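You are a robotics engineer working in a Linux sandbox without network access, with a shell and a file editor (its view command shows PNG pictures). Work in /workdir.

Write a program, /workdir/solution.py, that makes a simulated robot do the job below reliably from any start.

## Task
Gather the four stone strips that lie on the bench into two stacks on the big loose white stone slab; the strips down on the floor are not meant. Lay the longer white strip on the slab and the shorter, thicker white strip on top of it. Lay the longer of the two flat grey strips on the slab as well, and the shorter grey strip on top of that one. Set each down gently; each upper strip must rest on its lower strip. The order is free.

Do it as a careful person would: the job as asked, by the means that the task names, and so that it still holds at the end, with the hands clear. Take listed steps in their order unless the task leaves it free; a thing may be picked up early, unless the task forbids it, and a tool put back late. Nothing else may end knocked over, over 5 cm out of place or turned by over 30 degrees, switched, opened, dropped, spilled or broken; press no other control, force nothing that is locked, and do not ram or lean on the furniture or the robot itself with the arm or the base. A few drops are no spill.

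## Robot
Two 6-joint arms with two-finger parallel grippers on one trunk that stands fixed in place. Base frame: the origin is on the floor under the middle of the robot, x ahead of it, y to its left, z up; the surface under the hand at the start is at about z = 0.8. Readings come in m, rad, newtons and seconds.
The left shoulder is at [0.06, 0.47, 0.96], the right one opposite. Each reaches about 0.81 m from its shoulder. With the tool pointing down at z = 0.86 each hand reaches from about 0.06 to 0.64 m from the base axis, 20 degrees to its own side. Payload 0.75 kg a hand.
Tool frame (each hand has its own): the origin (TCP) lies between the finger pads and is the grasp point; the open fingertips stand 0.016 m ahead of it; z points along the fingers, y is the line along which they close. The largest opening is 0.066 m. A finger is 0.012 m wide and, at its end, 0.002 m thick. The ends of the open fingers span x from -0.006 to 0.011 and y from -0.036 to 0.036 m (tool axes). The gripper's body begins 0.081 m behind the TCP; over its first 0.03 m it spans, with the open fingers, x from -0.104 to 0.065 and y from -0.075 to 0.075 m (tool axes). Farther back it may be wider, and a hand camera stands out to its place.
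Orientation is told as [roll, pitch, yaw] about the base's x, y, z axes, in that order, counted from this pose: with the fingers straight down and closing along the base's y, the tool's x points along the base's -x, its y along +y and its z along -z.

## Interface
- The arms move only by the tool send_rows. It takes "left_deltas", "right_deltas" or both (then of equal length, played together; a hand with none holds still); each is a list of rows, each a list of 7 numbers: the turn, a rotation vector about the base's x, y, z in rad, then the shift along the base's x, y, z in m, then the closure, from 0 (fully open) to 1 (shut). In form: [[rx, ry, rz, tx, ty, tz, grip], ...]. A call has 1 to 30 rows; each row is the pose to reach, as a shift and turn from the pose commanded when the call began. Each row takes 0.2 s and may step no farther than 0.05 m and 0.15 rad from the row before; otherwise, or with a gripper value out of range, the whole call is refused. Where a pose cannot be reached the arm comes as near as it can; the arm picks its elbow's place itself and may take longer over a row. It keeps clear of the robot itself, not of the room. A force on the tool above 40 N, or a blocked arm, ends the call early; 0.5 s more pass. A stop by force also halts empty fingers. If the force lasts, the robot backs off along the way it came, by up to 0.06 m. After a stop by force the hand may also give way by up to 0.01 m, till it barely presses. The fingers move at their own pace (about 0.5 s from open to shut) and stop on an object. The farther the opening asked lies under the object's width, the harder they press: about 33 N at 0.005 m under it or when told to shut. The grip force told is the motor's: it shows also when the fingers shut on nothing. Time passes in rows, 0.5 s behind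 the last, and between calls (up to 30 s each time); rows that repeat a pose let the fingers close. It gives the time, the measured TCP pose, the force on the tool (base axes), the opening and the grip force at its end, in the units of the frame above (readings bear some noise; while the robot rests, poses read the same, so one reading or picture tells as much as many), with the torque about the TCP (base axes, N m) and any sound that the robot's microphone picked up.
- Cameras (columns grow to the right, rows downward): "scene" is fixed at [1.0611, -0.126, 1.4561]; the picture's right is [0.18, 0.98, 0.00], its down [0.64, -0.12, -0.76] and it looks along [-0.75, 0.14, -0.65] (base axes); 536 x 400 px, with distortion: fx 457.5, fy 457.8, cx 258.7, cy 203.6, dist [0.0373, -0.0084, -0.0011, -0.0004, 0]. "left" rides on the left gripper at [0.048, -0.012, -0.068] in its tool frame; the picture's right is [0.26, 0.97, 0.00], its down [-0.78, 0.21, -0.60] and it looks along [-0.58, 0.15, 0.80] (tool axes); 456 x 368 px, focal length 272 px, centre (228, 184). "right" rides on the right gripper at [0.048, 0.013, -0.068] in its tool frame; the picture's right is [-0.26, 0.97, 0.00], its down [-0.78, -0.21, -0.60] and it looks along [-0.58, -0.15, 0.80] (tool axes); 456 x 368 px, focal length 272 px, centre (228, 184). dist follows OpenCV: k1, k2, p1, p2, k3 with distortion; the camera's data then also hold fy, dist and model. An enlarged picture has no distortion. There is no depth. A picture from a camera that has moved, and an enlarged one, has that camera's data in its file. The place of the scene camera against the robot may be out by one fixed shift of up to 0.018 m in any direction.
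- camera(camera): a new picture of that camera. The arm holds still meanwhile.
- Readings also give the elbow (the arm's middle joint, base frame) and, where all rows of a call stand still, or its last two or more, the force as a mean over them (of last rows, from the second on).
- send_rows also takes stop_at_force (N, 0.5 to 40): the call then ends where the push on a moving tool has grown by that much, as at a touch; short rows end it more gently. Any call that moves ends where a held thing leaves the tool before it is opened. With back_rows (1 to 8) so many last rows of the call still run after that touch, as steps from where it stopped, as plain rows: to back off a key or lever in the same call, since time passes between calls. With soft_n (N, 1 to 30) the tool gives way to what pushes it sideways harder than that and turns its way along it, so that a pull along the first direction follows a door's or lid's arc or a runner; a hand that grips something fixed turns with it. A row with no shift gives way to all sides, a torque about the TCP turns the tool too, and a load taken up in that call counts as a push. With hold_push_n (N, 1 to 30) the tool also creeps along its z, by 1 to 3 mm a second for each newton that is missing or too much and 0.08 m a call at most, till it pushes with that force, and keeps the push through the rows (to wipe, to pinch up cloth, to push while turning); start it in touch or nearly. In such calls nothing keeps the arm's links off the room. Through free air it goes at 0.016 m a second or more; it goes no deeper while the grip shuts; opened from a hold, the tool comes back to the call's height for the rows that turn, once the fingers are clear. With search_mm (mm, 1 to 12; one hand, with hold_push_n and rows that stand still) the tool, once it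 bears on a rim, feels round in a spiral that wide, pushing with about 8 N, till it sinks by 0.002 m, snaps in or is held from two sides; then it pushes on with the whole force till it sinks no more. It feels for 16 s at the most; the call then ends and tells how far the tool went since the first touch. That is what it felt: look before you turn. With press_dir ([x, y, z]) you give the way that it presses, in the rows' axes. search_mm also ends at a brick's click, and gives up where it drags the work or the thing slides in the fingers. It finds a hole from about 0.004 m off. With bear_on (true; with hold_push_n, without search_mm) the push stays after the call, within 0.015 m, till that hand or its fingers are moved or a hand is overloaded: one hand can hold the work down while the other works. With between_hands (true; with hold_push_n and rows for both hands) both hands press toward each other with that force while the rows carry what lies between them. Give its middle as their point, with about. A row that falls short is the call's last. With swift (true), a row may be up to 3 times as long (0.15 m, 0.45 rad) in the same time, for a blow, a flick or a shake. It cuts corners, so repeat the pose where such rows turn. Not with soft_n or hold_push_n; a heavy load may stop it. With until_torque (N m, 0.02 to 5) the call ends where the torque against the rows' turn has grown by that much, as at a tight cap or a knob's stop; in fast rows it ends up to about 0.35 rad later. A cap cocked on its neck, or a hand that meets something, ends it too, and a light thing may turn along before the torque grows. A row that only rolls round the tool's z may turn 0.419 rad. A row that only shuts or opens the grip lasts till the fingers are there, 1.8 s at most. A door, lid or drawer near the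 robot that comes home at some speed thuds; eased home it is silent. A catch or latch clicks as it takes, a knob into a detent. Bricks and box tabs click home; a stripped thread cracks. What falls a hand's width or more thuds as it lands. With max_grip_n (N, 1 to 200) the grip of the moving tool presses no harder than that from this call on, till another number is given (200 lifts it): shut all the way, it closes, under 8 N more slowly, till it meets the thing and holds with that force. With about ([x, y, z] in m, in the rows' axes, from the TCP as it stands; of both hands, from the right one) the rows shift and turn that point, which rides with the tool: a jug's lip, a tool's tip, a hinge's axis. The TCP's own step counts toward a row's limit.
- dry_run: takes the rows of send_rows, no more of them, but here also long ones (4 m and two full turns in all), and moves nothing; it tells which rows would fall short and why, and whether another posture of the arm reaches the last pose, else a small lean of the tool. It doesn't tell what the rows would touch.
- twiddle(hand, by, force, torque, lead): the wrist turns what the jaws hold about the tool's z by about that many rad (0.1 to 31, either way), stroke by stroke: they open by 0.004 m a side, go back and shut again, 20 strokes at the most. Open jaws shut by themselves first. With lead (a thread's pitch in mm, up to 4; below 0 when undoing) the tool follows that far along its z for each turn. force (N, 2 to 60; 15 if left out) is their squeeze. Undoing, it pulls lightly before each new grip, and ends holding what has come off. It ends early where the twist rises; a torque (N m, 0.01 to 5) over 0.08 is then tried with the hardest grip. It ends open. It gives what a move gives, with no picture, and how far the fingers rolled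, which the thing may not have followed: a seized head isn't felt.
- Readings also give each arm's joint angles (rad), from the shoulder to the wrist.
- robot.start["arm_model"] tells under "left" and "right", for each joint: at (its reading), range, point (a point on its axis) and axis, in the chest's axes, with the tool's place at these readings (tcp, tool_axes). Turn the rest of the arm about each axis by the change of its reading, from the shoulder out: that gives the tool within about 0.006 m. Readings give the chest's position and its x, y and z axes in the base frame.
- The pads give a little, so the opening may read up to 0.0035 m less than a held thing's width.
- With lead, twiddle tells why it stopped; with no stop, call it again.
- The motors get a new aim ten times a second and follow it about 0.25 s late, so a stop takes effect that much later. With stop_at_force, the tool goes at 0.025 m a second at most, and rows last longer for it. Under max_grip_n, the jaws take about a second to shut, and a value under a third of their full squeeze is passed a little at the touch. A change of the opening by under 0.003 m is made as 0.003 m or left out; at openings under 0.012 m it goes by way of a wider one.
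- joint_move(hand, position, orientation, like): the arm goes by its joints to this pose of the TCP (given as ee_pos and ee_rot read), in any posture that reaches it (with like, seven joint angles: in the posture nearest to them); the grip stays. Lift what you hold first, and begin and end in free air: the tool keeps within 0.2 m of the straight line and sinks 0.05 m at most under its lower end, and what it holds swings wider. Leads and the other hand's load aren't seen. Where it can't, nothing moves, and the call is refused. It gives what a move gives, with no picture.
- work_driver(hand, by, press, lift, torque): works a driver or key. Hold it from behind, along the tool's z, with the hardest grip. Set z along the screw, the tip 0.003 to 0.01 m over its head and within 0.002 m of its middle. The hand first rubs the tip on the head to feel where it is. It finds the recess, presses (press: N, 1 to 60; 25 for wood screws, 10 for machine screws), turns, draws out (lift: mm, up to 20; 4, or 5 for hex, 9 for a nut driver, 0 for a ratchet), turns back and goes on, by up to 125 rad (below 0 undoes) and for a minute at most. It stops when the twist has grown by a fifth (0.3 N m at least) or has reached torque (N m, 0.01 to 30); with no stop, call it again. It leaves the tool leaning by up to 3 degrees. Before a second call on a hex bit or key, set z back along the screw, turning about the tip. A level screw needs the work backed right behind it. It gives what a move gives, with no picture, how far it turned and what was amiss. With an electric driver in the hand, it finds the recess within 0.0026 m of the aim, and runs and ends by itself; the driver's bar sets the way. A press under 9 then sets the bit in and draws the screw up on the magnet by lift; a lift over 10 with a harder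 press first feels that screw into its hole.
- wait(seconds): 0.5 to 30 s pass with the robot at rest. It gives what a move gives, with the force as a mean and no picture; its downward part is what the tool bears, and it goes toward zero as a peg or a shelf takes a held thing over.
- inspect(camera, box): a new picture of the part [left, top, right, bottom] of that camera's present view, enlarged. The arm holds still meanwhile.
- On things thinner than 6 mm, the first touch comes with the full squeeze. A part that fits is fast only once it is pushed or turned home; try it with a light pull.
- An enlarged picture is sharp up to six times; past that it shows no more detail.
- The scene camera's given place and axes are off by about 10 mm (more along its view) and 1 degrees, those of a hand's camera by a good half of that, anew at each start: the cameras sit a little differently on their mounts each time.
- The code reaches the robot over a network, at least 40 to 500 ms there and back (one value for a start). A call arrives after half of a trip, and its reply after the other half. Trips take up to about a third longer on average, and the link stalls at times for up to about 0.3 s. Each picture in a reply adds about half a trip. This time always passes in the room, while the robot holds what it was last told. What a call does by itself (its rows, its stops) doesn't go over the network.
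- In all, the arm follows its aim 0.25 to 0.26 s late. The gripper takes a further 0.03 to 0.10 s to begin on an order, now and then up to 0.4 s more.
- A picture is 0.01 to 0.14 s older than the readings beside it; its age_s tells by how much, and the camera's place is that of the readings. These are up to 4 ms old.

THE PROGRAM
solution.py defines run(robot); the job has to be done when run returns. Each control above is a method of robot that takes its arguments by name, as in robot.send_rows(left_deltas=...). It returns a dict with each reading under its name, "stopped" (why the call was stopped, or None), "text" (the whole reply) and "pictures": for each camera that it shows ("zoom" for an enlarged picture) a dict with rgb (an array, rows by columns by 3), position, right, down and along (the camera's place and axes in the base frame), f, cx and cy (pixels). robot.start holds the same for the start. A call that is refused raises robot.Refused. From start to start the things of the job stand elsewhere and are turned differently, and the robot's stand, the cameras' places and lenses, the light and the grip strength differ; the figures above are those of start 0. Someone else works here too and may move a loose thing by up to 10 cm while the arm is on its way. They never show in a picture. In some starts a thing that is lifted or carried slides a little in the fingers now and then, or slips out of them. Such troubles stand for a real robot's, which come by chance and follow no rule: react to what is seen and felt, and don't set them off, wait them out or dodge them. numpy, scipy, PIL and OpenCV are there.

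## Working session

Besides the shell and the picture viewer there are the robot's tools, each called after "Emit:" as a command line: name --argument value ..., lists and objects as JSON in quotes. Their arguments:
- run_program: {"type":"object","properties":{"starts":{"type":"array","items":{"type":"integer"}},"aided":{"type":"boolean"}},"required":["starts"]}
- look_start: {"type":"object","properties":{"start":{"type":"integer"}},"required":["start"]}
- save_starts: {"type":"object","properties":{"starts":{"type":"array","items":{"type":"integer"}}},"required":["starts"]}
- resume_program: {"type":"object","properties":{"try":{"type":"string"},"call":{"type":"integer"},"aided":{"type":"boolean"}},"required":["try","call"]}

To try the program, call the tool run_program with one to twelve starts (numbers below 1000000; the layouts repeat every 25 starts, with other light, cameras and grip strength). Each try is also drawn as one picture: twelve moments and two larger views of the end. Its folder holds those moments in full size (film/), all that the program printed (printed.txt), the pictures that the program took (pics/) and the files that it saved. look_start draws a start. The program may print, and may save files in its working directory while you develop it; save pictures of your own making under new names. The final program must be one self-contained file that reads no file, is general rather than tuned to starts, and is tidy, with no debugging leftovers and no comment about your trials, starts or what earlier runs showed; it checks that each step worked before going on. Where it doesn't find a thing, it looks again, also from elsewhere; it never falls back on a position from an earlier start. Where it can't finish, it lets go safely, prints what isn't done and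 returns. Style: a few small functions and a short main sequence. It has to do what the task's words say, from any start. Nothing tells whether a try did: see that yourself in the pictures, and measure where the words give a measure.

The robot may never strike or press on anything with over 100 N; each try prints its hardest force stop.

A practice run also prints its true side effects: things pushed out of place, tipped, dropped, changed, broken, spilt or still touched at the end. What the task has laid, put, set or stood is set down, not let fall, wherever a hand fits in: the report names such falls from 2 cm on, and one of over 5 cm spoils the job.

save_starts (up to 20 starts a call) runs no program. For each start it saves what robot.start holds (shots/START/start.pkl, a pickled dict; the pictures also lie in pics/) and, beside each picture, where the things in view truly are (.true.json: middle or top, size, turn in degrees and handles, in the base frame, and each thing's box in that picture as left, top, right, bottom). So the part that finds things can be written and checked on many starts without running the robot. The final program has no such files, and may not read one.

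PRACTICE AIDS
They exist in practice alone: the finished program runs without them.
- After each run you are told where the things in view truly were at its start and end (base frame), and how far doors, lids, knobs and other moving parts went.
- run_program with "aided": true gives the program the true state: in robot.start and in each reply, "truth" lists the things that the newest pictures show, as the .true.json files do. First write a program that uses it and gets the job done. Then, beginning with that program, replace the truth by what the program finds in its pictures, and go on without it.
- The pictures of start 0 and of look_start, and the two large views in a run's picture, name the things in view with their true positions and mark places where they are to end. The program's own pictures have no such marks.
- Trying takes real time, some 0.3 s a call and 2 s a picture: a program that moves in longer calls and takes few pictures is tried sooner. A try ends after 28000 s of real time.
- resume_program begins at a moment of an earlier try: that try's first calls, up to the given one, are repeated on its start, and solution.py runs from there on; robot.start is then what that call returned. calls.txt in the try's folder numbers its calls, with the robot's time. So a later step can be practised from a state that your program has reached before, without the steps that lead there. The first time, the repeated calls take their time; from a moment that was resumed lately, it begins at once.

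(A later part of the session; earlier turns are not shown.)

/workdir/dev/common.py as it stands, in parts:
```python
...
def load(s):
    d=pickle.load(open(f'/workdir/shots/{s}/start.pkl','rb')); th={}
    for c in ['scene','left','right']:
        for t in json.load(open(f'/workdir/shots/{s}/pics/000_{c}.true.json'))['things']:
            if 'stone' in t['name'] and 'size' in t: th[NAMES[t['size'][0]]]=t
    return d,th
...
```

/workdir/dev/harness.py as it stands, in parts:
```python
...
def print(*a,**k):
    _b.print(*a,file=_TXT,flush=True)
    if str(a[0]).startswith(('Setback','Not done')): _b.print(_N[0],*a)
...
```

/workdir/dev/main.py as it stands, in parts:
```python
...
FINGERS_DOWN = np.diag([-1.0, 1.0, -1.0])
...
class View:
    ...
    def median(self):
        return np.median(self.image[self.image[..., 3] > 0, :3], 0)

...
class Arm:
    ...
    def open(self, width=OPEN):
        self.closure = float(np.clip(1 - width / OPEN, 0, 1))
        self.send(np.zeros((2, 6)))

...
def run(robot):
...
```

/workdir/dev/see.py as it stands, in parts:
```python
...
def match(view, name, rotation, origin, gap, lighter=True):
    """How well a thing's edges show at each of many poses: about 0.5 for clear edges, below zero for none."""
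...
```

```bash
cd /workdir/runs; cat > /workdir/dev/lg.sh <<'E'
#!/bin/bash
# lg.sh RUN FROMCALL TOCALL : log lines between two calls
awk -v a=$2 -v b=$3 '{ if (match($0,/^ *[0-9]+ /)) n=$1+0; if (n>=a && n<=b) print }' /workdir/runs/$1/log.txt | sed -E 's/ +/ /g; s/np.float64//g' | cut -c1-${4:-170}
E
chmod +x /workdir/dev/lg.sh; /workdir/dev/lg.sh 019_start150 100 170
```

```text
100 right carry.go tip [ 0.4042 -0.3026 0.8432] yaw 5.8 err [ 4. 0. -7.] [0.7 2. 0.9] F [-13.9 -7.2 -1.4] w 0.0194 
 TRUTH short grey [0.402, -0.261, 0.852] -177.0 tilt 1 [0.845, 0.858]
101 right carry.go tip [ 0.4084 -0.2608 0.8449] yaw 6.1 err [-4. -7. -2.] [ 1.2 0.6 -0.4] F [-14.2 -8.6 -1.4] w 0.0194 
 TRUTH short grey [0.405, -0.218, 0.852] -177.0 tilt 1 [0.844, 0.859]
102 right carry.go tip [ 0.4119 -0.2181 0.8445] yaw 6.5 err [-3. -0. -1.] [ 1. -0. -0.8] F [-14.2 -11.1 -1.6] w 0.0194 
 TRUTH short grey [0.408, -0.173, 0.863] -177.0 tilt 1 [0.855, 0.871]
103 right carry.go tip [ 0.4148 -0.1728 0.8555] yaw 6.6 err [-3. 2. -8.] [ 0.1 1.9 -1.8] F [-13.8 -13.1 -2.4] w 0.0194 
 TRUTH short grey [0.412, -0.131, 0.863] -176.0 tilt 2 [0.854, 0.871]
104 right carry.go tip [ 0.4184 -0.1302 0.8546] yaw 7.4 err [-4. 7. -2.] [ 0.1 1.2 -2.7] F [-15.2 -15.6 -2.3] w 0.0194 
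 TRUTH short grey [0.415, -0.087, 0.862] -175.0 tilt 2 [0.853, 0.871]
105 right carry.go tip [ 0.422 -0.0869 0.8536] yaw 7.9 err [-6. 4. -1.] [-0.1 1.2 -3.7] F [-17.7 -19.3 -2.8] w 0.0194 
 CHANGE long grey 0.0 call 106
107 right touch_down.go tip [ 0.4232 -0.0875 0.8533] yaw 7.9 err [-8. 4. -1.] [ 1.1 0.6 -4. ] F [10.7 11.2 -3.2] w 0.0194 
 TRUTH short grey [0.416, -0.088, 0.854] -175.0 tilt 2 [0.846, 0.862]
108 right touch_down.feel_down tip [ 0.4231 -0.0875 0.8459] yaw 8.0 err [ 0. -1. 1.] [1.1 0.6 2.6] F [14.3 15.8 0. ] w 0.0194 
 TRUTH short grey [0.415, -0.09, 0.844] -175.0 tilt 2 [0.835, 0.852]
109 right touch_down.feel_down tip [ 0.4218 -0.0889 0.835 ] yaw 8.0 err [-0. 1. -0.] [-1.3 -1.4 -3.5] F [1.3 1.7 4.1] w 0.0194 
 TRUTH short grey [0.417, -0.088, 0.84] -175.0 tilt 2 [0.832, 0.847]
110 right touch_down.feel_down tip [ 0.4234 -0.0876 0.8316] yaw 8.0 err [ 6. -6. -0.] [ 1.3 0.5 -0.3] F [-1. -0.8 4.2] w 0.0194 
 TRUTH short grey [0.416, -0.089, 0.836] -175.0 tilt 2 [0.828, 0.844]
111 right touch_down.feel_down tip [ 0.4229 -0.0881 0.8272] yaw 8.0 err [ 2. -3. 1.] [ 0.8 0. -1.4] F [-5.2 -4.9 1.8] w 0.0194 
112 right touch_down.feel_down tip [ 0.4235 -0.0873 0.8261] yaw 8.0 err [ 6. -4. 1.] [1.4 0.8 1.9] F [-3.5 -2.9 4.3] w 0.0194 
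113 right touch_down.feel_down tip [ 0.4238 -0.0873 0.8251] yaw 8.0 err [ 3. -6. 0.] [0.3 0. 2. ] F [15. 13.2 15.6] w 0.0194 
 TRUTH long grey [0.412, -0.095, 0.821] 6.0 tilt 0 [0.815, 0.827]
 TRUTH short grey [0.416, -0.092, 0.833] -174.0 tilt 0 [0.827, 0.839]
116 right withdraw.rise tip [ 0.4208 -0.0867 0.8804] yaw 8.2 err [-12. 11. -2.] [-0.1 -0.2 -5.3] F [-0.6 -0.7 -8.6] w 0.0392 
118 right withdraw.go tip [ 0.2351 -0.2981 1.0486] yaw -0.2 err [ 9. -23. -4.] [ 5.1 1.9 18.6] F [ 8.8 10.2 5.9] w 0.0659 
121 SURVEY {'slab': [0.44], 'long white': [0.51, 0.02, 0.51], 'short white': [0.51, 0.2, 0.51]} checked set()
 short grey [ 0.4095 -0.0863 0.827 ] 6.0 truth [0.416, -0.092, 0.833] -174.0 tilt 0
 long grey [ 0.4095 -0.0863 0.815 ] 6.0 truth [0.412, -0.095, 0.821] 6.0 tilt 0
 slab [ 0.4412 -0.0223 0.8 ] -190.3 truth [0.444, -0.022, 0.807] 169.0 tilt 0
 long white [0.4385 0.215 0.8 ] -173.7 truth [0.441, 0.219, 0.81] 6.0 tilt 0
 short white [0.5186 0.3046 0.8 ] 6.9 truth [0.522, 0.31, 0.815] 7.0 tilt 0
122 right check.go tip [ 0.4199 -0.0916 0.9076] yaw 7.9 err [-21. 14. -1.] [ -3.8 -4.3 -11.4] F [-18. -18.8 -5.2] w 0.0659 
124 right check.tap.go tip [ 0.4227 -0.0873 0.8675] yaw 7.8 err [-2. 3. -3.] [-1. -0.1 -1.5] F [4. 4.1 6.4] w 0.0 
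125 right check.tap.feel_down tip [ 0.4227 -0.0872 0.8555] yaw 7.9 err [-1. 4. -1.] [-1. 0.1 -2. ] F [3.1 4.2 5.8] w 0.0 
126 right check.tap.feel_down tip [ 0.4228 -0.089 0.8445] yaw 8.0 err [-4. 1. 1.] [-0.9 -1.7 -4.4] F [4.8 5.1 5.9] w 0.0 
127 right check.tap.feel_down tip [ 0.4237 -0.0885 0.8397] yaw 8.0 err [-4. 1. 1.] [ 0. -1.2 -1.8] F [-14.4 -16. 1.7] w 0.0 
128 right check.tap.feel_down tip [ 0.4232 -0.0881 0.8366] yaw 8.0 err [-0. -0. -0.] [-0.5 -0.8 -0.1] F [ 1.9 0.6 13.5] w 0.0 
129 right check.tap.feel_down tip [ 0.4248 -0.0862 0.8368] yaw 7.9 err [ 5. -1. -1.] [1.2 1.1 3.2] F [-14.7 -17.1 5.8] w 0.0 
130 right check.tap.feel_down tip [ 0.4255 -0.0849 0.8368] yaw 7.9 err [ 6. -4. 0.] [0.7 1.3 3. ] F [ 3.5 3.5 15.6] w 0.0 
131 right check.tap.feel_down tip [ 0.4259 -0.0845 0.8367] yaw 7.9 err [ 3. -4. 0.] [0.4 0.4 2.9] F [ 9.1 8.7 18.7] w 0.0 
133 right check.rise tip [ 0.4249 -0.0848 0.8935] yaw 8.0 err [-9. 10. 2.] [ 0.1 0.9 -3.6] F [-1.4 -1.7 -8.7] w 0.0 
135 right withdraw.rise tip [ 0.4286 -0.0805 0.9679] yaw 8.2 err [ 12. -10. 3.] [ 3.4 4.7 12.3] F [-7.8 -9. -9.8] w 0.0202 
137 right withdraw.go tip [ 0.2318 -0.2987 1.0409] yaw -0.4 err [ 8. -14. -7.] [ 1.8 1.3 10.9] F [ 7.9 10.3 4.5] w 0.0659 
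140 SURVEY {'slab': [0.44], 'long white': [0.51, 0.04, 0.51], 'short white': [0.51, 0.17, 0.51]} checked {'short grey'}
 short grey [ 0.4095 -0.0863 0.827 ] 6.0 truth [0.417, -0.089, 0.833] -174.0 tilt 0
 long grey [ 0.4095 -0.0863 0.815 ] 6.0 truth [0.412, -0.094, 0.821] 6.0 tilt 0
 slab [ 0.441 -0.0222 0.8 ] -190.3 truth [0.444, -0.022, 0.807] 169.0 tilt 0
 long white [0.4384 0.2149 0.8 ] 6.3 truth [0.441, 0.219, 0.81] 6.0 tilt 0
 short white [0.5187 0.3046 0.8 ] -173.0 truth [0.522, 0.31, 0.815] 7.0 tilt 0
=== PICK long white
141 left pick.overview.go tip [0.2759 0.1897 0.9112] yaw 6.3 err [15. 12. 1.] [-2.3 3.1 -3.8] F [-8.2 11.6 -0.4] w 0.0659 
 fit#61 pick.overview.locate ['long white'] [0.4423 0.2186 0.8 ] yaw 6.1 score 0.52/1.00 tilt [ 0.2 -0.2] 0.2s
145 left pick.hover.go tip [0.4408 0.2217 0.8401] yaw 6.1 err [ 3. 18. 2.] [-3.2 3. -4.9] F [-12.6 8.2 2.2] w 0.058 
146 left pick.hover.go tip [0.4483 0.2183 0.8455] yaw 6.0 err [-3. -4. -2.] [ 4.2 -0.4 0.5] F [-0.1 0.9 -5.7] w 0.058 
 fit#62 pick.hover.locate ['long white'] [0.4452 0.2207 0.8 ] yaw 6.2 score 0.31/0.60 tilt [0.2 0.2] 0.2s
 CHANGE long white 0.0 call 149
150 left pick.feel_down tip [0.4471 0.2217 0.8351] yaw 6.1 err [ 1. -0. -0.] [ 0.2 0.8 -0.8] F [ 0.3 -0.1 6.7] w 0.058 
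151 left pick.feel_down tip [0.4476 0.2221 0.8249] yaw 6.1 err [-2. -1. -2.] [ 0.7 1.2 -0.2] F [ 3.9 -1.9 6.8] w 0.058 
152 left pick.feel_down tip [0.4467 0.2212 0.8132] yaw 6.2 err [-0. 2. 1.] [-0.2 0.3 -1.7] F [2.6 0.2 5.4] w 0.058 
153 left pick.feel_down tip [0.4465 0.2209 0.8072] yaw 6.2 err [-0. 2. 1.] [-0.4 0. -0.7] F [ 2.2 -1.3 6.2] w 0.058 
154 left pick.feel_down tip [0.4467 0.221 0.8034] yaw 6.2 err [-0. 1. 1.] [-0.2 0.1 -0.8] F [ 2.4 -1.5 5.7] w 0.058 
155 left pick.feel_down tip [0.4467 0.2208 0.8012] yaw 5.9 err [ 4. -1. -4.] [-0.2 -0. 0.8] F [ 2.7 -1.4 10.1] w 0.0576 
156 left pick.feel_down tip [0.447 0.2205 0.801 ] yaw 5.9 err [ 3. -5. -4.] [ 0.1 -0.3 2.8] F [-1.4 0. 15.4] w 0.0569 
 grip Grip(name='long white', lean=(0.17453292519943295), hang=(0.0011220509647402732)) offset [0.0039 0.0036 0. ] mount [0.0004 0.0016 0.0023]
 TRUTH long white [0.441, 0.219, 0.843] 6.0 tilt 1 [0.831, 0.856]
159 left carry.go tip [0.4461 0.2206 0.8341] yaw 5.9 err [13. 19. -2.] [-0.8 -0.3 -9. ] F [ -0.5 -0.1 -16.3] w 0.0338 
 TRUTH long white [0.444, 0.218, 0.855] 7.0 tilt 0 [0.844, 0.866]
160 left carry.go tip [0.4491 0.2198 0.8461] yaw 6.6 err [-0. -8. 7.] [ 2.2 -1.1 3. ] F [ 14. -10.9 -10.9] w 0.0338 
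 TRUTH long white [0.439, 0.173, 0.859] 6.0 tilt 1 [0.848, 0.87]
161 left carry.go tip [0.4445 0.1754 0.8499] yaw 6.2 err [-8. -6. -1.] [-1.4 -0.1 3.8] F [-14.6 13.8 -4.5] w 0.0338 
 TRUTH long white [0.44, 0.127, 0.855] 6.0 tilt 0 [0.844, 0.865]
162 left carry.go tip [0.4453 0.1291 0.8455] yaw 6.2 err [ 3. -0. -1.] [ 0.4 -1. -0.6] F [-15. 16.5 -4.1] w 0.0338 
 TRUTH long white [0.439, 0.082, 0.854] 7.0 tilt 0 [0.843, 0.865]
163 left carry.go tip [0.4444 0.0841 0.844 ] yaw 6.3 err [ 7. 1. -2.] [ 0.5 -0.8 -2.1] F [-17.5 19.5 -5. ] w 0.0338 
 TRUTH long white [0.439, 0.036, 0.847] 7.0 tilt 1 [0.835, 0.859]
164 left carry.go tip [0.4444 0.0385 0.842 ] yaw 6.2 err [14. 1. -6.] [ 1.5 -1. -4.1] F [-18.7 26.4 -6.4] w 0.0338 
 CHANGE slab 0.0 call 165
 TRUTH long white [0.436, 0.037, 0.841] 7.0 tilt 1 [0.83, 0.852]
166 left touch_down.go tip [0.4415 0.0386 0.8355] yaw 6.6 err [11. 12. 0.] [ -1.4 -1. -10.6] F [ 17.2 -21.8 -6.1] w 0.0338 
167 left touch_down.go tip [0.4413 0.0386 0.8357] yaw 7.0 err [10. 12. 7.] [ -1.6 -0.9 -10.4] F [ 21.4 -28.1 -8.2] w 0.0338 
168 left touch_down.go tip [0.4414 0.0389 0.8354] yaw 7.0 err [10. 12. 7.] [ -1.5 -0.6 -10.7] F [-1.9 2.8 -3.3] w 0.0338 stopped in row 3 (left hand): the force on the to
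Setback: the left arm was stopped on its way.
 TRUTH long white [0.434, 0.038, 0.825] 8.0 tilt 0 [0.815, 0.835]
169 left withdraw.feel_down tip [0.4408 0.0407 0.8252] yaw 7.0 err [7. 2. 1.] [-0.6 1.7 -0.2] F [ 10.1 -13.5 13.5] w 0.0338 
170 left withdraw.feel_down tip [0.4422 0.0389 0.8248] yaw 7.1 err [-4. -6. 1.] [ 0.8 -0.1 9.6] F [ 3.5 -3.4 19.1] w 0.0338 
```

```bash
cd /workdir/dev; cat > t21.py <<'E'
# free-air force readings against the wrist's distance from the shoulder
import pickle,glob,numpy as np,sys
from main import *
np.set_printoptions(suppress=True,linewidth=220,precision=3)
st=pickle.load(open('../shots/0/start.pkl','rb')); SH={s:np.add(st['chest position'],st['arm_model'][s]['point'][1]) for s in('left','right')}; print(SH)
R=[]
for d in sorted(glob.glob('../runs/0*')):
    if not(9<=int(d[8:11])<=11 or int(d[8:11])>=19): continue
    L,F=pickle.load(open(d+'/log.pkl','rb')); rows=[]
    for n,w,kw,r in L:
        if n!='send_rows' or not w.endswith('go.move'): continue
        s='left' if 'left_deltas' in kw else 'right'
        Rm=Rot.from_euler('xyz',r[s+'_ee_rot']).as_matrix()@FINGERS_DOWN; wrist=np.array(r[s+'_ee_pos'])-.2*Rm[:,2]
        rows.append((np.linalg.norm(wrist-SH[s]),np.linalg.norm(r[s+'_contact_force']),r[s+'_joint angles'][3],s=='left',r[s+'_grip_width']<.04,bool(r['stopped'])))
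    A=np.array(rows); R.append(A)
    print(d[8:],' '.join(f"{'RL'[k]}: dmax {A[A[:,3]==k,0].max():.3f} Fmax {A[A[:,3]==k,1].max():.0f} F*lever {np.percentile((A[:,1]*np.sqrt(np.maximum(.6**2-A[:,0]**2,0))/2)[(A[:,3]==k)&(A[:,0]>.48)],90):.1f}" for k in(0,1) if ((A[:,3]==k)&(A[:,0]>.48)).any()),'stops',int(A[:,5].sum()))
A=np.vstack(R)
for lo in np.arange(.44,.6,.01):
    m=(A[:,0]>=lo)&(A[:,0]<lo+.01)
    if m.any(): print(f'{lo:.2f}',m.sum(),'elbow',np.median(A[m,2]).round(2),np.percentile(A[m,1],(50,90,100)).round(0))
E
python t21.py
```

```text
{'left': array([0.06, 0.47, 0.96]), 'right': array([ 0.06, -0.47,  0.96])}
009_start3 R: dmax 0.557 Fmax 28 F*lever 3.5 L: dmax 0.578 Fmax 33 F*lever 3.6 stops 0
009_start4 R: dmax 0.521 Fmax 21 F*lever 3.2 L: dmax 0.585 Fmax 30 F*lever 3.4 stops 1
009_start5 R: dmax 0.563 Fmax 28 F*lever 3.4 L: dmax 0.551 Fmax 25 F*lever 3.5 stops 0
009_start6 R: dmax 0.570 Fmax 31 F*lever 3.6 L: dmax 0.563 Fmax 29 F*lever 3.3 stops 0
009_start7 R: dmax 0.581 Fmax 28 F*lever 3.3 L: dmax 0.484 Fmax 22 F*lever 3.2 stops 0
009_start8 R: dmax 0.568 Fmax 28 F*lever 3.2 L: dmax 0.555 Fmax 27 F*lever 3.7 stops 0
010_start11 R: dmax 0.495 Fmax 22 F*lever 3.1 L: dmax 0.584 Fmax 29 F*lever 3.2 stops 1
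010_start12 R: dmax 0.538 Fmax 23 F*lever 3.5 L: dmax 0.579 Fmax 30 F*lever 3.6 stops 1
010_start14 R: dmax 0.502 Fmax 21 F*lever 3.6 L: dmax 0.580 Fmax 31 F*lever 3.7 stops 0
010_start15 R: dmax 0.570 Fmax 28 F*lever 3.1 L: dmax 0.517 Fmax 23 F*lever 3.7 stops 0
010_start17 R: dmax 0.567 Fmax 29 F*lever 3.4 L: dmax 0.582 Fmax 32 F*lever 3.9 stops 0
010_start18 R: dmax 0.570 Fmax 29 F*lever 3.3 L: dmax 0.532 Fmax 21 F*lever 3.3 stops 3
010_start9 R: dmax 0.580 Fmax 34 F*lever 3.1 L: dmax 0.518 Fmax 25 F*lever 4.1 stops 0
011_start25 R: dmax 0.606 Fmax 31 F*lever 3.5 L: dmax 0.596 Fmax 35 F*lever 3.8 stops 0
011_start26 R: dmax 0.573 Fmax 30 F*lever 3.4 L: dmax 0.556 Fmax 22 F*lever 2.6 stops 0
011_start27 R: dmax 0.553 Fmax 21 F*lever 2.4 L: dmax 0.606 Fmax 25 F*lever 3.1 stops 0
011_start28 R: dmax 0.490 Fmax 22 F*lever 3.6 L: dmax 0.580 Fmax 32 F*lever 3.6 stops 0
011_start29 L: dmax 0.580 Fmax 30 F*lever 3.2 stops 0
011_start30 R: dmax 0.563 Fmax 30 F*lever 3.5 L: dmax 0.553 Fmax 27 F*lever 3.6 stops 0
019_start150 R: dmax 0.555 Fmax 27 F*lever 3.6 L: dmax 0.570 Fmax 39 F*lever 3.3 stops 13
019_start151 R: dmax 0.571 Fmax 33 F*lever 3.5 L: dmax 0.558 Fmax 24 F*lever 3.4 stops 0
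019_start152 R: dmax 0.552 Fmax 23 F*lever 3.1 L: dmax 0.557 Fmax 29 F*lever 4.0 stops 2
019_start153 R: dmax 0.568 Fmax 29 F*lever 3.7 L: dmax 0.553 Fmax 24 F*lever 3.6 stops 1
019_start154 R: dmax 0.516 Fmax 21 F*lever 3.4 L: dmax 0.579 Fmax 27 F*lever 3.3 stops 0
019_start155 R: dmax 0.556 Fmax 27 F*lever 3.6 L: dmax 0.541 Fmax 23 F*lever 3.4 stops 0
019_start156 R: dmax 0.569 Fmax 31 F*lever 3.5 L: dmax 0.564 Fmax 29 F*lever 3.7 stops 0
019_start157 R: dmax 0.583 Fmax 28 F*lever 3.1 L: dmax 0.549 Fmax 25 F*lever 3.0 stops 0
019_start158 R: dmax 0.571 Fmax 28 F*lever 3.2 L: dmax 0.552 Fmax 27 F*lever 3.7 stops 1
019_start159 R: dmax 0.576 Fmax 35 F*lever 3.5 L: dmax 0.516 Fmax 23 F*lever 3.8 stops 0
019_start160 R: dmax 0.569 Fmax 31 F*lever 3.4 L: dmax 0.580 Fmax 36 F*lever 3.6 stops 0
019_start161 R: dmax 0.499 Fmax 18 F*lever 3.1 L: dmax 0.583 Fmax 28 F*lever 3.2 stops 3
0.44 83 elbow 1.69 [16. 19. 23.]
0.45 112 elbow 1.64 [17. 19. 21.]
0.46 75 elbow 1.59 [16. 20. 23.]
0.47 151 elbow 1.53 [18. 20. 25.]
0.48 122 elbow 1.48 [19. 21. 24.]
0.49 89 elbow 1.43 [19. 22. 24.]
0.50 124 elbow 1.36 [20. 23. 27.]
0.51 81 elbow 1.3 [21. 25. 27.]
0.52 108 elbow 1.24 [22. 25. 29.]
0.53 101 elbow 1.17 [23. 26. 29.]
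0.54 108 elbow 1.1 [23. 27. 30.]
0.55 153 elbow 1.02 [25. 28. 35.]
0.56 187 elbow 0.93 [26. 31. 36.]
0.57 27 elbow 0.87 [26. 29. 39.]
0.58 10 elbow 0.74 [28. 32. 32.]
0.59 1 elbow 0.55 [35. 35. 35.]
```

```bash
cd /workdir/dev; ./lg.sh 019_start161 118 160 | grep -v feel_down; python - <<'E'
import pickle
for run,k in(('019_start150',168),('019_start161',156)):
    L,F=pickle.load(open(f'../runs/{run}/log.pkl','rb'))
    for i,l in enumerate(L):
        if l[3].get('stopped') and (run.endswith('161') or i<170): print(run,i+1,l[1],l[3]['stopped'])
E
```

```text
 TRUTH long white [0.4, 0.254, 0.81] -180.0 tilt 0 [0.8, 0.82]
 grip Grip(name='long white', lean=(0.17453292519943295), hang=(0.0012219221599785168)) offset [0.0471 0.039 0. ] mount [-0.001 0.0011 0.0025]
 TRUTH long white [0.402, 0.246, 0.81] -180.0 tilt 0 [0.8, 0.82]
Setback: the long white strip slipped out of the fingers.
123 left withdraw.rise tip [0.4019 0.2496 0.9036] yaw 1.6 err [ 7. 3. -4.] [ 1.5 -0.2 -1.6] F [ 1.2 -0.5 -9.1] w 0.02 
125 left withdraw.go tip [0.2309 0.3 1.0348] yaw 0.6 err [-3. -8. 10.] [0.9 0. 4.8] F [ 6.2 -5. -0.5] w 0.0657 
128 SURVEY {'slab': [0.47], 'long white': [0.5, 0.16, 0.5], 'short white': [0.2, 0.19, 0.48]} checked {'short grey'}
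 short grey [ 0.3234 -0.1554 0.827 ] 18.0 truth [0.371, -0.127, 0.833] -163.0 tilt 0
 long grey [ 0.3234 -0.1554 0.815 ] 18.0 truth [0.371, -0.129, 0.821] 18.0 tilt 0
 slab [ 0.3669 -0.0846 0.8 ] -180.8 truth [0.404, -0.061, 0.807] 179.0 tilt 0
 long white [0.3623 0.2249 0.8 ] -178.9 truth [0.402, 0.246, 0.81] -180.0 tilt 0
 short white [0.2619 0.4076 0.8 ] -72.4 truth [0.303, 0.428, 0.815] -73.0 tilt 0
=== PICK long white
129 left pick.overview.go tip [0.2404 0.2593 0.9146] yaw 1.1 err [3. 3. 0.] [-0.6 -1.4 -0.4] F [0.8 0.6 6.6] w 0.0657 
 fit#54 pick.overview.locate ['long white'] [0.4093 0.2631 0.8 ] yaw 2.1 score 0.51/1.00 tilt [ 0.2 -0.1] 0.3s
133 left pick.hover.go tip [0.4101 0.2649 0.8427] yaw 1.8 err [ 2. 11. -5.] [-1. 1.7 -2.3] F [-9.3 6.7 2.1] w 0.0578 
 fit#55 pick.hover.locate ['long white'] [0.4089 0.2502 0.8 ] yaw 2.1 score 0.29/0.60 tilt [1. 0.8] 0.2s
 CHANGE long white 0.0 call 136
137 left pick.hover.go tip [0.4093 0.2523 0.8441] yaw 1.8 err [ 4. 8. -4.] [-1.4 1.9 -0.9] F [-10.2 8. 1. ] w 0.0578 
 fit#56 pick.hover.locate ['long white'] [0.4096 0.2514 0.8 ] yaw 2.0 score 0.30/0.62 tilt [-0. 1.1] 0.2s
 CHANGE long white 0.0 call 140
 grip Grip(name='long white', lean=(0.17453292519943295), hang=(0.001521815707514973)) offset [0.047 0.0383 0. ] mount [-0.001 0.0011 0.0025]
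 TRUTH long white [0.399, 0.248, 0.847] -180.0 tilt 1 [0.835, 0.86]
149 left carry.go tip [0.4102 0.2519 0.8387] yaw 2.2 err [ 8. 21. 6.] [-1.2 0.4 -4.8] F [ 2.2 -1.4 -16.1] w 0.0338 
 TRUTH long white [0.4, 0.202, 0.856] 180.0 tilt 1 [0.845, 0.866]
150 left carry.go tip [0.4111 0.2054 0.8477] yaw 1.9 err [ 0. -5. -2.] [0.6 0.7 4.2] F [-11.1 10.8 -3.8] w 0.0338 
 TRUTH long white [0.397, 0.155, 0.853] -179.0 tilt 1 [0.842, 0.864]
151 left carry.go tip [0.409 0.1591 0.8453] yaw 2.8 err [14. 1. -3.] [-0.7 1.1 -1.2] F [-10.7 11.8 -4.4] w 0.0338 
 TRUTH long white [0.395, 0.106, 0.849] -176.0 tilt 1 [0.836, 0.862]
152 left carry.go tip [0.4071 0.1113 0.8417] yaw 6.3 err [15. 5. 1.] [-1.7 -0.1 -4.8] F [-11.1 14.7 -3.9] w 0.0338 
 TRUTH long white [0.393, 0.059, 0.848] -173.0 tilt 1 [0.834, 0.861]
153 left carry.go tip [0.406 0.0642 0.8407] yaw 9.8 err [13. 3. 4.] [-2. -0.6 -5.8] F [-12.1 18.5 -4.1] w 0.0338 
 TRUTH long white [0.393, 0.01, 0.845] -170.0 tilt 2 [0.83, 0.86]
154 left carry.go tip [0.4054 0.016 0.8379] yaw 12.9 err [14. 9. 0.] [-1.8 -2.1 -8.6] F [-15.5 23.3 -4.3] w 0.0338 
155 left carry.go tip [0.4058 0.0156 0.8381] yaw 12.9 err [14. 9. 0.] [-1.4 -2.5 -8.4] F [ 9.9 -15.6 -3.9] w 0.0338 
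 TRUTH long white [0.392, 0.017, 0.834] -170.0 tilt 3 [0.817, 0.851]
156 left carry.go tip [0.4043 0.023 0.8267] yaw 12.8 err [28. 22. 2.] [ -2.9 4.9 -19.8] F [ 1. -0.8 -0.9] w 0.0338 stopped in row 3 (left hand): the force on the tool pas
Setback: the left arm was stopped on its way.
 TRUTH long white [0.391, 0.018, 0.825] -170.0 tilt 0 [0.815, 0.835]
019_start150 32 carry.go.move stopped in row 6 (right hand): the held thing left the tool; the commanded pose is now the measured one
019_start150 168 touch_down.go.move stopped in row 3 (left hand): the force on the tool passed its limit at 40 N (the readings are from after the stop); the commanded pose is now the measured one
019_start161 121 carry.go.move stopped in row 5 (left hand): the held thing left the tool; the commanded pose is now the measured one
019_start161 156 carry.go.move stopped in row 3 (left hand): the force on the tool passed its limit at 40 N (the readings are from after the stop); the commanded pose is now the measured one
019_start161 224 carry.go.move stopped in row 5 (left hand): the held thing left the tool; the commanded pose is now the measured one
019_start161 247 pick.open stopped in row 1 (left hand): the force on the tool passed its limit at 61 N (the readings are from after the stop); the commanded pose is now the measured one
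```

```bash
cd /workdir/dev; ./lg.sh 019_start152 26 130 | grep -v "feel_down\|^ \(slab\|long w\|short\)\|CHANGE\|withdraw"; ./lg.sh 019_start152 80 92 | grep feel_down
```

```text
 TRUTH long grey [0.453, -0.196, 0.806] 5.0 tilt 0 [0.8, 0.812]
 grip Grip(name='long grey', lean=(0.0), hang=(0.0004151999370833881)) offset [0.0179 0.0303 0. ] mount [-0.0037 -0.0024 0.0138]
 TRUTH long grey [0.452, -0.189, 0.845] 4.0 tilt 0 [0.839, 0.851]
 29 right carry.go tip [ 0.4519 -0.196 0.8382] yaw 4.4 err [-0. 5. -1.] [-0.6 4.7 -7.2] F [ 1.2 0.6 -11.8] w 0.0336 
 TRUTH long grey [0.451, -0.188, 0.806] 3.0 tilt 0 [0.8, 0.812]
Setback: the long grey strip slipped out of the fingers.
37 SURVEY {'slab': [0.49], 'long white': [0.49, 0.19, 0.49], 'short white': [0.21, 0.13, 0.49], 'long grey': [0.36, 0.38, 0.31], 'short grey': [0.09, 0.39, 0.07]} checked
 long grey [ 0.4338 -0.23 0.8 ] 183.6 truth [0.451, -0.188, 0.806] 3.0 tilt 0
=== PICK long grey
 38 right pick.overview.go tip [ 0.2787 -0.2109 0.9127] yaw 3.4 err [-9. 4. -3.] [-2.8 -0.6 -2.3] F [-7.5 -9.2 -0.2] w 0.0659 
 fit#29 pick.overview.locate ['long grey'] [ 0.4518 -0.2008 0.8 ] yaw 3.4 score 0.43/1.00 tilt [-0.5 2.6] 0.2s
 42 right pick.hover.go tip [ 0.4446 -0.2031 0.8316] yaw 3.3 err [-2. 16. -1.] [-7.3 -2.3 -5.4] F [-13.1 -9.2 0.5] w 0.058 
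 43 right pick.hover.go tip [ 0.4526 -0.2 0.8372] yaw 3.3 err [ 5. 4. -2.] [0.8 0.8 0.2] F [-14.2 -8.9 1.4] w 0.058 
 fit#30 pick.hover.locate ['long grey'] [ 0.4512 -0.1959 0.8 ] yaw 3.3 score 0.27/0.62 tilt [-0.3 2.6] 0.2s
 47 right pick.hover.go tip [ 0.453 -0.1945 0.8377] yaw 3.4 err [-2. -5. 1.] [1.8 1.4 0.7] F [-6.1 -6.5 2.5] w 0.058 
 fit#31 pick.hover.locate ['long grey'] [ 0.4503 -0.1962 0.8 ] yaw 3.2 score 0.27/0.62 tilt [-0.4 2.7] 0.2s
 grip Grip(name='long grey', lean=(0.0), hang=(0.00043079949333579837)) offset [0.018 0.0292 0. ] mount [-0.0037 -0.0024 0.0138]
 TRUTH long grey [0.452, -0.187, 0.845] 3.0 tilt 0 [0.838, 0.851]
 58 right carry.go tip [ 0.4493 -0.1942 0.8385] yaw 3.0 err [-5. 8. -4.] [-1. 2. -6.9] F [ 1.2 -1.2 -12.5] w 0.0338 
 TRUTH long grey [0.436, -0.148, 0.856] 3.0 tilt 1 [0.848, 0.865]
 59 right carry.go tip [ 0.4336 -0.1569 0.8505] yaw 3.3 err [ 6. -12. 2.] [1.6 2.2 5. ] F [-13.2 -12.2 -3.4] w 0.0336 
 TRUTH long grey [0.426, -0.135, 0.813] 1.0 tilt 28 [0.8, 0.827]
Setback: the long grey strip slipped out of the fingers.
67 SURVEY {'slab': [0.51], 'long white': [0.49, 0.22, 0.49], 'short white': [0.17, 0.16, 0.49], 'long grey': [0.3, 0.34, 0.08], 'short grey': [0.09, 0.4, 0.06]} checked s
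 long grey [ 0.3961 -0.1777 0.8 ] 1.6 truth [0.426, -0.135, 0.813] 1.0 tilt 28
=== PICK long grey
 68 right pick.overview.go tip [ 0.2415 -0.1565 0.9156] yaw 1.6 err [-11. 4. 1.] [-2.1 -3.3 0.6] F [ -4.2 -10.8 -0.3] w 0.0659 
 fit#45 pick.overview.locate ['long grey'] [ 0.4284 -0.1529 0.8 ] yaw 0.8 score 0.40/1.00 tilt [1.6 1. ] 0.3s
 72 right pick.hover.go tip [ 0.4265 -0.1549 0.8319] yaw 0.8 err [-5. 3. -1.] [-1.9 -2. -5.1] F [-13.3 -10.8 0.6] w 0.058 
 73 right pick.hover.go tip [ 0.4298 -0.1529 0.836 ] yaw 1.0 err [4. 3. 3.] [ 1.4 0. -1. ] F [-1.7 -1.4 -8. ] w 0.058 
 fit#46 pick.hover.locate ['long grey'] [ 0.4284 -0.1454 0.8 ] yaw 0.6 score 0.23/0.62 tilt [2.1 0.6] 0.2s
 77 right pick.hover.go tip [ 0.4283 -0.1454 0.8362] yaw 0.4 err [-0. 3. -3.] [-0.1 -0.1 -0.8] F [-13. -11.5 0.1] w 0.058 
 fit#47 pick.hover.locate ['long grey'] [ 0.4318 -0.1451 0.8 ] yaw 0.8 score 0.23/0.63 tilt [2.3 1.1] 0.2s
 85 right pick.drag_free.rise tip [ 0.4321 -0.1436 0.8722] yaw 0.8 err [-7. 7. 5.] [-0.5 1.7 -1.3] F [ 0.6 0.3 -8.4] w 0.058 
 87 right pick.drag_free.tap.go tip [ 0.4306 -0.1437 0.8444] yaw 0.7 err [ 2. -2. -1.] [-1.1 -0.6 2.4] F [1.6 2.6 5.8] w 0.0 
 92 right pick.drag_free.rise tip [ 0.4341 -0.1414 0.8808] yaw 0.9 err [-6. 4. -0.] [2.6 1.8 0.3] F [ 0.4 0.7 -8.5] w 0.0 
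Setback: a finger landed on something beside the long grey strip.
99 SURVEY {'slab': [0.51], 'long white': [0.49, 0.22, 0.49], 'short white': [0.18, 0.18, 0.49], 'long grey': [0.3, 0.33, 0.32], 'short grey': [0.11, 0.39, 0.08]} checked 
 long grey [ 0.3962 -0.1778 0.8 ] -178.4 truth [0.426, -0.135, 0.813] 1.0 tilt 28
=== PICK long grey
100 right pick.overview.go tip [ 0.2541 -0.1598 0.914 ] yaw 1.3 err [-10. -0. -5.] [-4. -2. -1.] F [ -6.6 -10.7 0.4] w 0.0659 
 fit#61 pick.overview.locate ['long grey'] [ 0.429 -0.1537 0.8 ] yaw 0.1 score 0.40/1.00 tilt [1.4 1.4] 0.3s
104 right pick.hover.go tip [ 0.4267 -0.1581 0.8318] yaw 0.3 err [-7. 9. 4.] [-2.4 -4.4 -5.2] F [-12.4 -9.9 1. ] w 0.058 
105 right pick.hover.go tip [ 0.4297 -0.1544 0.8356] yaw 0.3 err [2. 4. 3.] [ 0.7 -0.6 -1.4] F [-12.2 -11.4 0.2] w 0.058 
 fit#62 pick.hover.locate ['long grey'] [ 0.4295 -0.1451 0.8 ] yaw 0.7 score 0.22/0.62 tilt [3.1 1.4] 0.2s
109 right pick.hover.go tip [ 0.4292 -0.1445 0.8355] yaw 0.3 err [ 2. -2. -7.] [-0.3 0.6 -1.5] F [-13.1 -12.4 0.7] w 0.058 
 fit#63 pick.hover.locate ['long grey'] [ 0.4329 -0.1455 0.8 ] yaw 0.9 score 0.22/0.63 tilt [2.4 1.2] 0.2s
118 right pick.drag_free.rise tip [ 0.4332 -0.1445 0.872 ] yaw 1.2 err [-11. 13. 4.] [ 0.3 1.9 -1.6] F [-1. 0.8 -7.5] w 0.058 
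120 right pick.drag_free.tap.go tip [ 0.4339 -0.144 0.8462] yaw 1.1 err [-2. -2. 4.] [ 1.1 -0.5 4.2] F [2.4 2.1 5.5] w 0.0 
126 right pick.drag_free.rise tip [ 0.4355 -0.1419 0.8795] yaw 0.7 err [-9. 7. 1.] [ 1.7 1.5 -1.4] F [-0.3 0.5 -8.6] w 0.0 
Setback: a finger landed on something beside the long grey strip.
 81 right pick.feel_down tip [ 0.434 -0.1446 0.8255] yaw 0.9 err [ 4. -3. 3.] [ 2.2 0.5 -0.8] F [-10.3 -8.7 2.7] w 0.058 
 82 right pick.feel_down tip [ 0.432 -0.1462 0.8138] yaw 0.7 err [-0. -0. -0.] [ 0.2 -1.1 -1.7] F [-1.7 -3.1 6.5] w 0.058 
 83 right pick.feel_down tip [ 0.4329 -0.1449 0.8135] yaw 0.8 err [ 5. -5. 1.] [1.1 0.2 5.2] F [ 0.1 -1.9 12.7] w 0.0574 
 88 right pick.drag_free.tap.feel_down tip [ 0.43 -0.1446 0.831 ] yaw 0.7 err [-9. 9. -1.] [-1.8 -1.5 -3.4] F [-9. -7.8 2.5] w 0.0 
 89 right pick.drag_free.tap.feel_down tip [ 0.4315 -0.1431 0.8208] yaw 1.1 err [-3. 5. 6.] [-0.2 -0. -2.6] F [2.4 1.4 5.9] w 0.0 
 90 right pick.drag_free.tap.feel_down tip [ 0.4317 -0.143 0.8205] yaw 0.9 err [ 4. -2. 3.] [-0. 0.1 3.2] F [ 6.6 5.8 14.5] w 0.0 
```

```bash
cd /workdir/dev; ./lg.sh 019_start157 140 222 | grep -v "feel_down\|CHANGE\|withdraw\|search.go\|^ short g\|^ long g\|carry.go"
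```

```text
 grip Grip(name='long white', lean=(0.0), hang=(0.00048812803182929354)) offset [-0.029 -0.0186 0. ] mount [0.0026 0.0011 0.0081]
 TRUTH long white [0.382, 0.297, 0.852] -174.0 tilt 1 [0.841, 0.863]
 TRUTH long white [0.373, 0.256, 0.855] -173.0 tilt 0 [0.844, 0.866]
 TRUTH long white [0.365, 0.218, 0.854] 172.0 tilt 1 [0.843, 0.865]
 TRUTH long white [0.358, 0.179, 0.853] 150.0 tilt 1 [0.841, 0.866]
 TRUTH long white [0.349, 0.139, 0.852] 129.0 tilt 2 [0.838, 0.866]
150 left touch_down.go tip [0.3526 0.1379 0.8415] yaw -50.0 err [ 14. 5. -12.] [ 0.2 0.1 -3.9] F [ 11.8 -11.1 -7.9] w 0.0336 
 TRUTH long white [0.35, 0.14, 0.842] 129.0 tilt 1 [0.831, 0.853]
 TRUTH long white [0.351, 0.138, 0.835] 129.0 tilt 1 [0.825, 0.845]
 TRUTH long white [0.351, 0.139, 0.832] 129.0 tilt 1 [0.82, 0.843]
 TRUTH long white [0.349, 0.14, 0.827] 129.0 tilt 1 [0.815, 0.838]
 TRUTH long white [0.35, 0.137, 0.825] 129.0 tilt 1 [0.815, 0.835]
202 SURVEY {'slab': [0.43], 'long white': [0.29, 0.03, 0.33], 'short white': [0.17, 0.13, 0.16, -0.07, -0.07, 0.04], 'short white@': [0.24, 0.27, 0.15, 0.05, 0.03, 0.17, 
 slab [0.3881 0.0946 0.8 ] 81.5 truth [0.356, 0.064, 0.807] 81.0 tilt 0
 long white [0.3767 0.5048 0.8 ] -148.5 truth [0.35, 0.137, 0.825] 129.0 tilt 0
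=== PICK long white
203 left pick.overview.go tip [0.2426 0.2652 0.9104] yaw -49.5 err [13. 12. -3.] [-0.9 1. -4.6] F [ 3. -3.1 6.7] w 0.0658 
 fit#71 pick.overview.locate ['long white'] [0.3504 0.1389 0.8 ] yaw -49.9 score 0.42/1.00 tilt [-0.7 -2.8] 0.3s
207 left pick.hover.go tip [0.3539 0.1351 0.8383] yaw -50.2 err [16. 8. -2.] [-1. 1.6 -6.7] F [-8.7 9.5 3.9] w 0.0577 
208 left pick.hover.go tip [0.3532 0.1318 0.8411] yaw -50.3 err [ 2. 8. -10.] [-1.7 -1.7 -3.9] F [ 7.7 -10.3 -6.6] w 0.0577 
 fit#72 pick.hover.locate ['long white'] [0.3523 0.1429 0.8 ] yaw -49.4 score 0.16/0.61 tilt [ 0.7 -3. ] 0.1s
212 left pick.hover.go tip [0.3589 0.1385 0.8457] yaw -49.1 err [-3. -1. 4.] [2. 0.8 0.7] F [ 11. -11.2 -5.8] w 0.0577 
 fit#73 pick.hover.locate ['long white'] [0.3507 0.1446 0.8 ] yaw -49.3 score 0.15/0.59 tilt [-0.4 -2.4] 0.1s
Setback: a finger landed on something beside the long white strip.
```

```bash
cd /workdir/dev; ./lg.sh 019_start158 168 215 | grep -v "feel_down\|CHANGE\|withdraw\|^ short g\|^ long g"; echo; ./lg.sh 019_start159 50 66 | grep -v "feel_down\|withdraw\|^ short w\|^ long w";  ./lg.sh 019_start159 219 234 | grep -v "feel_down\|withdraw\|^ short g\|^ long g"
```

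```text
 TRUTH short white [0.532, 0.348, 0.815] -15.0 tilt 0 [0.8, 0.83]
 grip Grip(name='short white', lean=(0.0), hang=(0.00019999999999997797)) offset [0.0257 0.0005 0. ] mount [ 0.0056 0.0056 -0.0022]
 TRUTH short white [0.528, 0.345, 0.846] -15.0 tilt 1 [0.829, 0.864]
178 left carry.go tip [0.5325 0.343 0.8316] yaw -11.8 err [ 3. 23. -2.] [ -3.2 -0.5 -10.6] F [ -0.4 0.1 -14.3] w 0.0258 
 TRUTH short white [0.531, 0.345, 0.859] -14.0 tilt 1 [0.843, 0.874]
179 left carry.go tip [0.5348 0.3423 0.8438] yaw -11.5 err [-1. 3. 3.] [-0.9 -1.2 1.6] F [ 7.8 -2.5 -12. ] w 0.0258 
 TRUTH short white [0.514, 0.307, 0.857] -14.0 tilt 0 [0.841, 0.872]
180 left carry.go tip [0.5187 0.3039 0.8418] yaw -11.4 err [3. 4. 5.] [ 1.4 0.6 -0.4] F [24.1 -8. -8.8] w 0.0258 
 TRUTH short white [0.496, 0.266, 0.881] -15.0 tilt 0 [0.866, 0.896]
181 left carry.go tip [0.5006 0.263 0.8661] yaw -11.7 err [12. -2. 0.] [ 1.8 -0.2 0.9] F [ 2.4 -1. -13. ] w 0.0258 
 TRUTH short white [0.476, 0.223, 0.883] -4.0 tilt 1 [0.867, 0.899]
182 left carry.go tip [0.4803 0.2204 0.8685] yaw -0.8 err [ 9. -12. 2.] [-0.1 -2.7 3.3] F [ 6.1 -2.6 -7.6] w 0.0258 
 TRUTH short white [0.458, 0.211, 0.813] 4.0 tilt 90 [0.8, 0.826]
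Setback: the short white strip slipped out of the fingers.
191 left survey.look_closer.overview.go tip [0.2802 0.0158 0.9236] yaw 32.3 err [18. 1. 1.] [-2.8 4.2 -6.4] F [-8.9 20.4 -4.9] w 0.066 
 fit#66 survey.look_closer.overview.locate ['long white'] [0.4159 0.1042 0.815 ] yaw 31.9 score 0.47/1.00 tilt [ 0.9 -0.3] 0.3s
 fit#67 survey.look_closer.locate ['short white'] [0.4422 0.1935 0.815 ] yaw 11.7 score 0.39/0.94 tilt [1.9 3.1] 0.4s
194 SURVEY {'slab': [0.42], 'long white': [0.38, 0.07, 0.38, 0.47], 'short white': [0.4, 0.07, 0.42, 0.39]} checked {'short grey'}
 slab [0.4019 0.0511 0.8 ] 7.2 truth [0.421, 0.04, 0.807] 7.0 tilt 0
 long white [0.403 0.1132 0.815 ] 29.8 truth [0.422, 0.104, 0.825] -152.0 tilt 0
 short white [0.4293 0.2025 0.815 ] 11.7 truth [0.458, 0.211, 0.813] 4.0 tilt 90
=== PICK short white
195 left pick.overview.go tip [0.3036 0.1676 0.929 ] yaw 11.7 err [11. 15. -1.] [-2. 2.4 -1. ] F [-7.8 12.2 -1.8] w 0.066 
 fit#68 pick.overview.locate ['short white'] [0.4512 0.2109 0.815 ] yaw 7.6 score 0.47/1.00 tilt [0.6 2.3] 0.2s
199 left pick.hover.go tip [0.4455 0.2105 0.8689] yaw 7.7 err [-3. 11. 1.] [-5.8 -0.3 -1.1] F [-16. 9.4 -2.1] w 0.0499 
200 left pick.hover.go tip [0.4527 0.211 0.8682] yaw 7.7 err [1. 5. 1.] [ 1.5 0.2 -1.8] F [-17.2 9.5 -0.9] w 0.0499 
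 fit#69 pick.hover.locate ['short white'] [0.4526 0.2076 0.815 ] yaw 7.0 score 0.29/0.61 tilt [0.6 3.6] 0.1s
 grip Grip(name='short white', lean=(0.0), hang=0.0) offset [0.0219 0.0083 0. ] mount [ 0.0056 0.0056 -0.0022]
 TRUTH short white [0.456, 0.211, 0.864] 3.0 tilt 89 [0.848, 0.88]
214 left carry.go tip [0.4511 0.2084 0.8511] yaw 6.9 err [16. 24. -2.] [ -1.5 0.8 -13.9] F [ 0. 0. -15.4] w 0.0297 
 TRUTH short white [0.459, 0.209, 0.879] 3.0 tilt 90 [0.865, 0.892]
215 left carry.go tip [0.4539 0.2067 0.8658] yaw 6.9 err [-0. -0. -1.] [ 1.3 -0.9 0.8] F [ 12.4 -8.6 -10.9] w 0.0297 
 TRUTH short white [0.45, 0.176, 0.886] 3.0 tilt 90 [0.871, 0.9]

56 SURVEY {'slab': [0.47], 'long white': [0.45, 0.1, 0.47], 'short white': [0.26, 0.09, 0.44], 'long grey': [0.34, 0.34, 0.19], 'short grey': [0.41, 0.4, 0.13]} checked s
 slab [0.3916 0.0095 0.8 ] 88.0 truth [0.388, 0.038, 0.807] 88.0 tilt 0
 long grey [ 0.3894 -0.0485 0.815 ] 140.4 truth [0.386, -0.023, 0.821] -40.0 tilt 0
 short grey [ 0.3415 -0.2788 0.8 ] -14.4 truth [0.339, -0.259, 0.806] -14.0 tilt 0
=== PICK short grey
 57 right pick.overview.go tip [ 0.2225 -0.2314 0.911 ] yaw -14.0 err [-17. 11. 7.] [-3.2 -3.5 -4. ] F [ 1.1 -0.9 6.6] w 0.0655 
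 fit#29 pick.overview.locate ['short grey'] [ 0.3372 -0.2564 0.8 ] yaw -14.6 score 0.47/1.00 tilt [-1.2 -2.3] 0.2s
 61 right pick.hover.go tip [ 0.335 -0.2591 0.8365] yaw -14.5 err [-5. 10. 2.] [-2.2 -2.7 -0.5] F [-9.8 -7.2 2. ] w 0.0437 
 fit#30 pick.hover.locate ['short grey'] [ 0.3414 -0.2581 0.8 ] yaw -14.4 score 0.31/0.69 tilt [-1.1 -2.6] 0.1s
 CHANGE short grey 0.21 call 64
Setback: the short grey strip has been moved.
224 SURVEY {'slab': [0.47], 'long white': [0.45, 0.09, 0.47], 'short white': [0.26, 0.09, 0.44], 'long grey': [0.34, 0.3, 0.19], 'short grey': [0.41, 0.4, 0.13]} checked 
 slab [0.3915 0.0095 0.8 ] 87.9 truth [0.388, 0.038, 0.807] 88.0 tilt 0
 long white [0.4966 0.2505 0.8 ] -178.3 truth [0.492, 0.289, 0.81] -177.0 tilt 0
 short white [0.4213 0.4074 0.8 ] -94.0 truth [0.413, 0.45, 0.815] 86.0 tilt 0
=== PICK long white
225 left pick.overview.go tip [0.3249 0.27 0.9125] yaw 1.4 err [ 9. 12. -6.] [-4.2 3.5 -2.5] F [-11.4 7.9 -1.2] w 0.0659 
 fit#209 pick.overview.locate ['long white'] [0.4924 0.2967 0.8 ] yaw 6.9 score 0.52/1.00 tilt [-0.1 -0. ] 0.3s
 TRUTH long white [0.416, 0.295, 0.81] -177.0 tilt 0 [0.8, 0.82]
229 left pick.hover.go tip [0.4903 0.2964 0.8396] yaw 6.9 err [-1. 9. 1.] [-2.1 -0.3 -5.4] F [-18.5 6.7 0.6] w 0.0581 
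230 left pick.hover.go tip [0.4914 0.2974 0.8421] yaw 6.7 err [ 1. 9. -3.] [-1. 0.6 -2.9] F [ 0.8 -0.2 -8.1] w 0.0581 
 fit#210 pick.hover.locate ['long white'] [0.4857 0.2979 0.8 ] yaw 7.3 score 0.13/0.56 tilt [-0.4 -0.1] 0.1s
 CHANGE long white 0.7 call 233
Setback: the long white strip has been moved.
```

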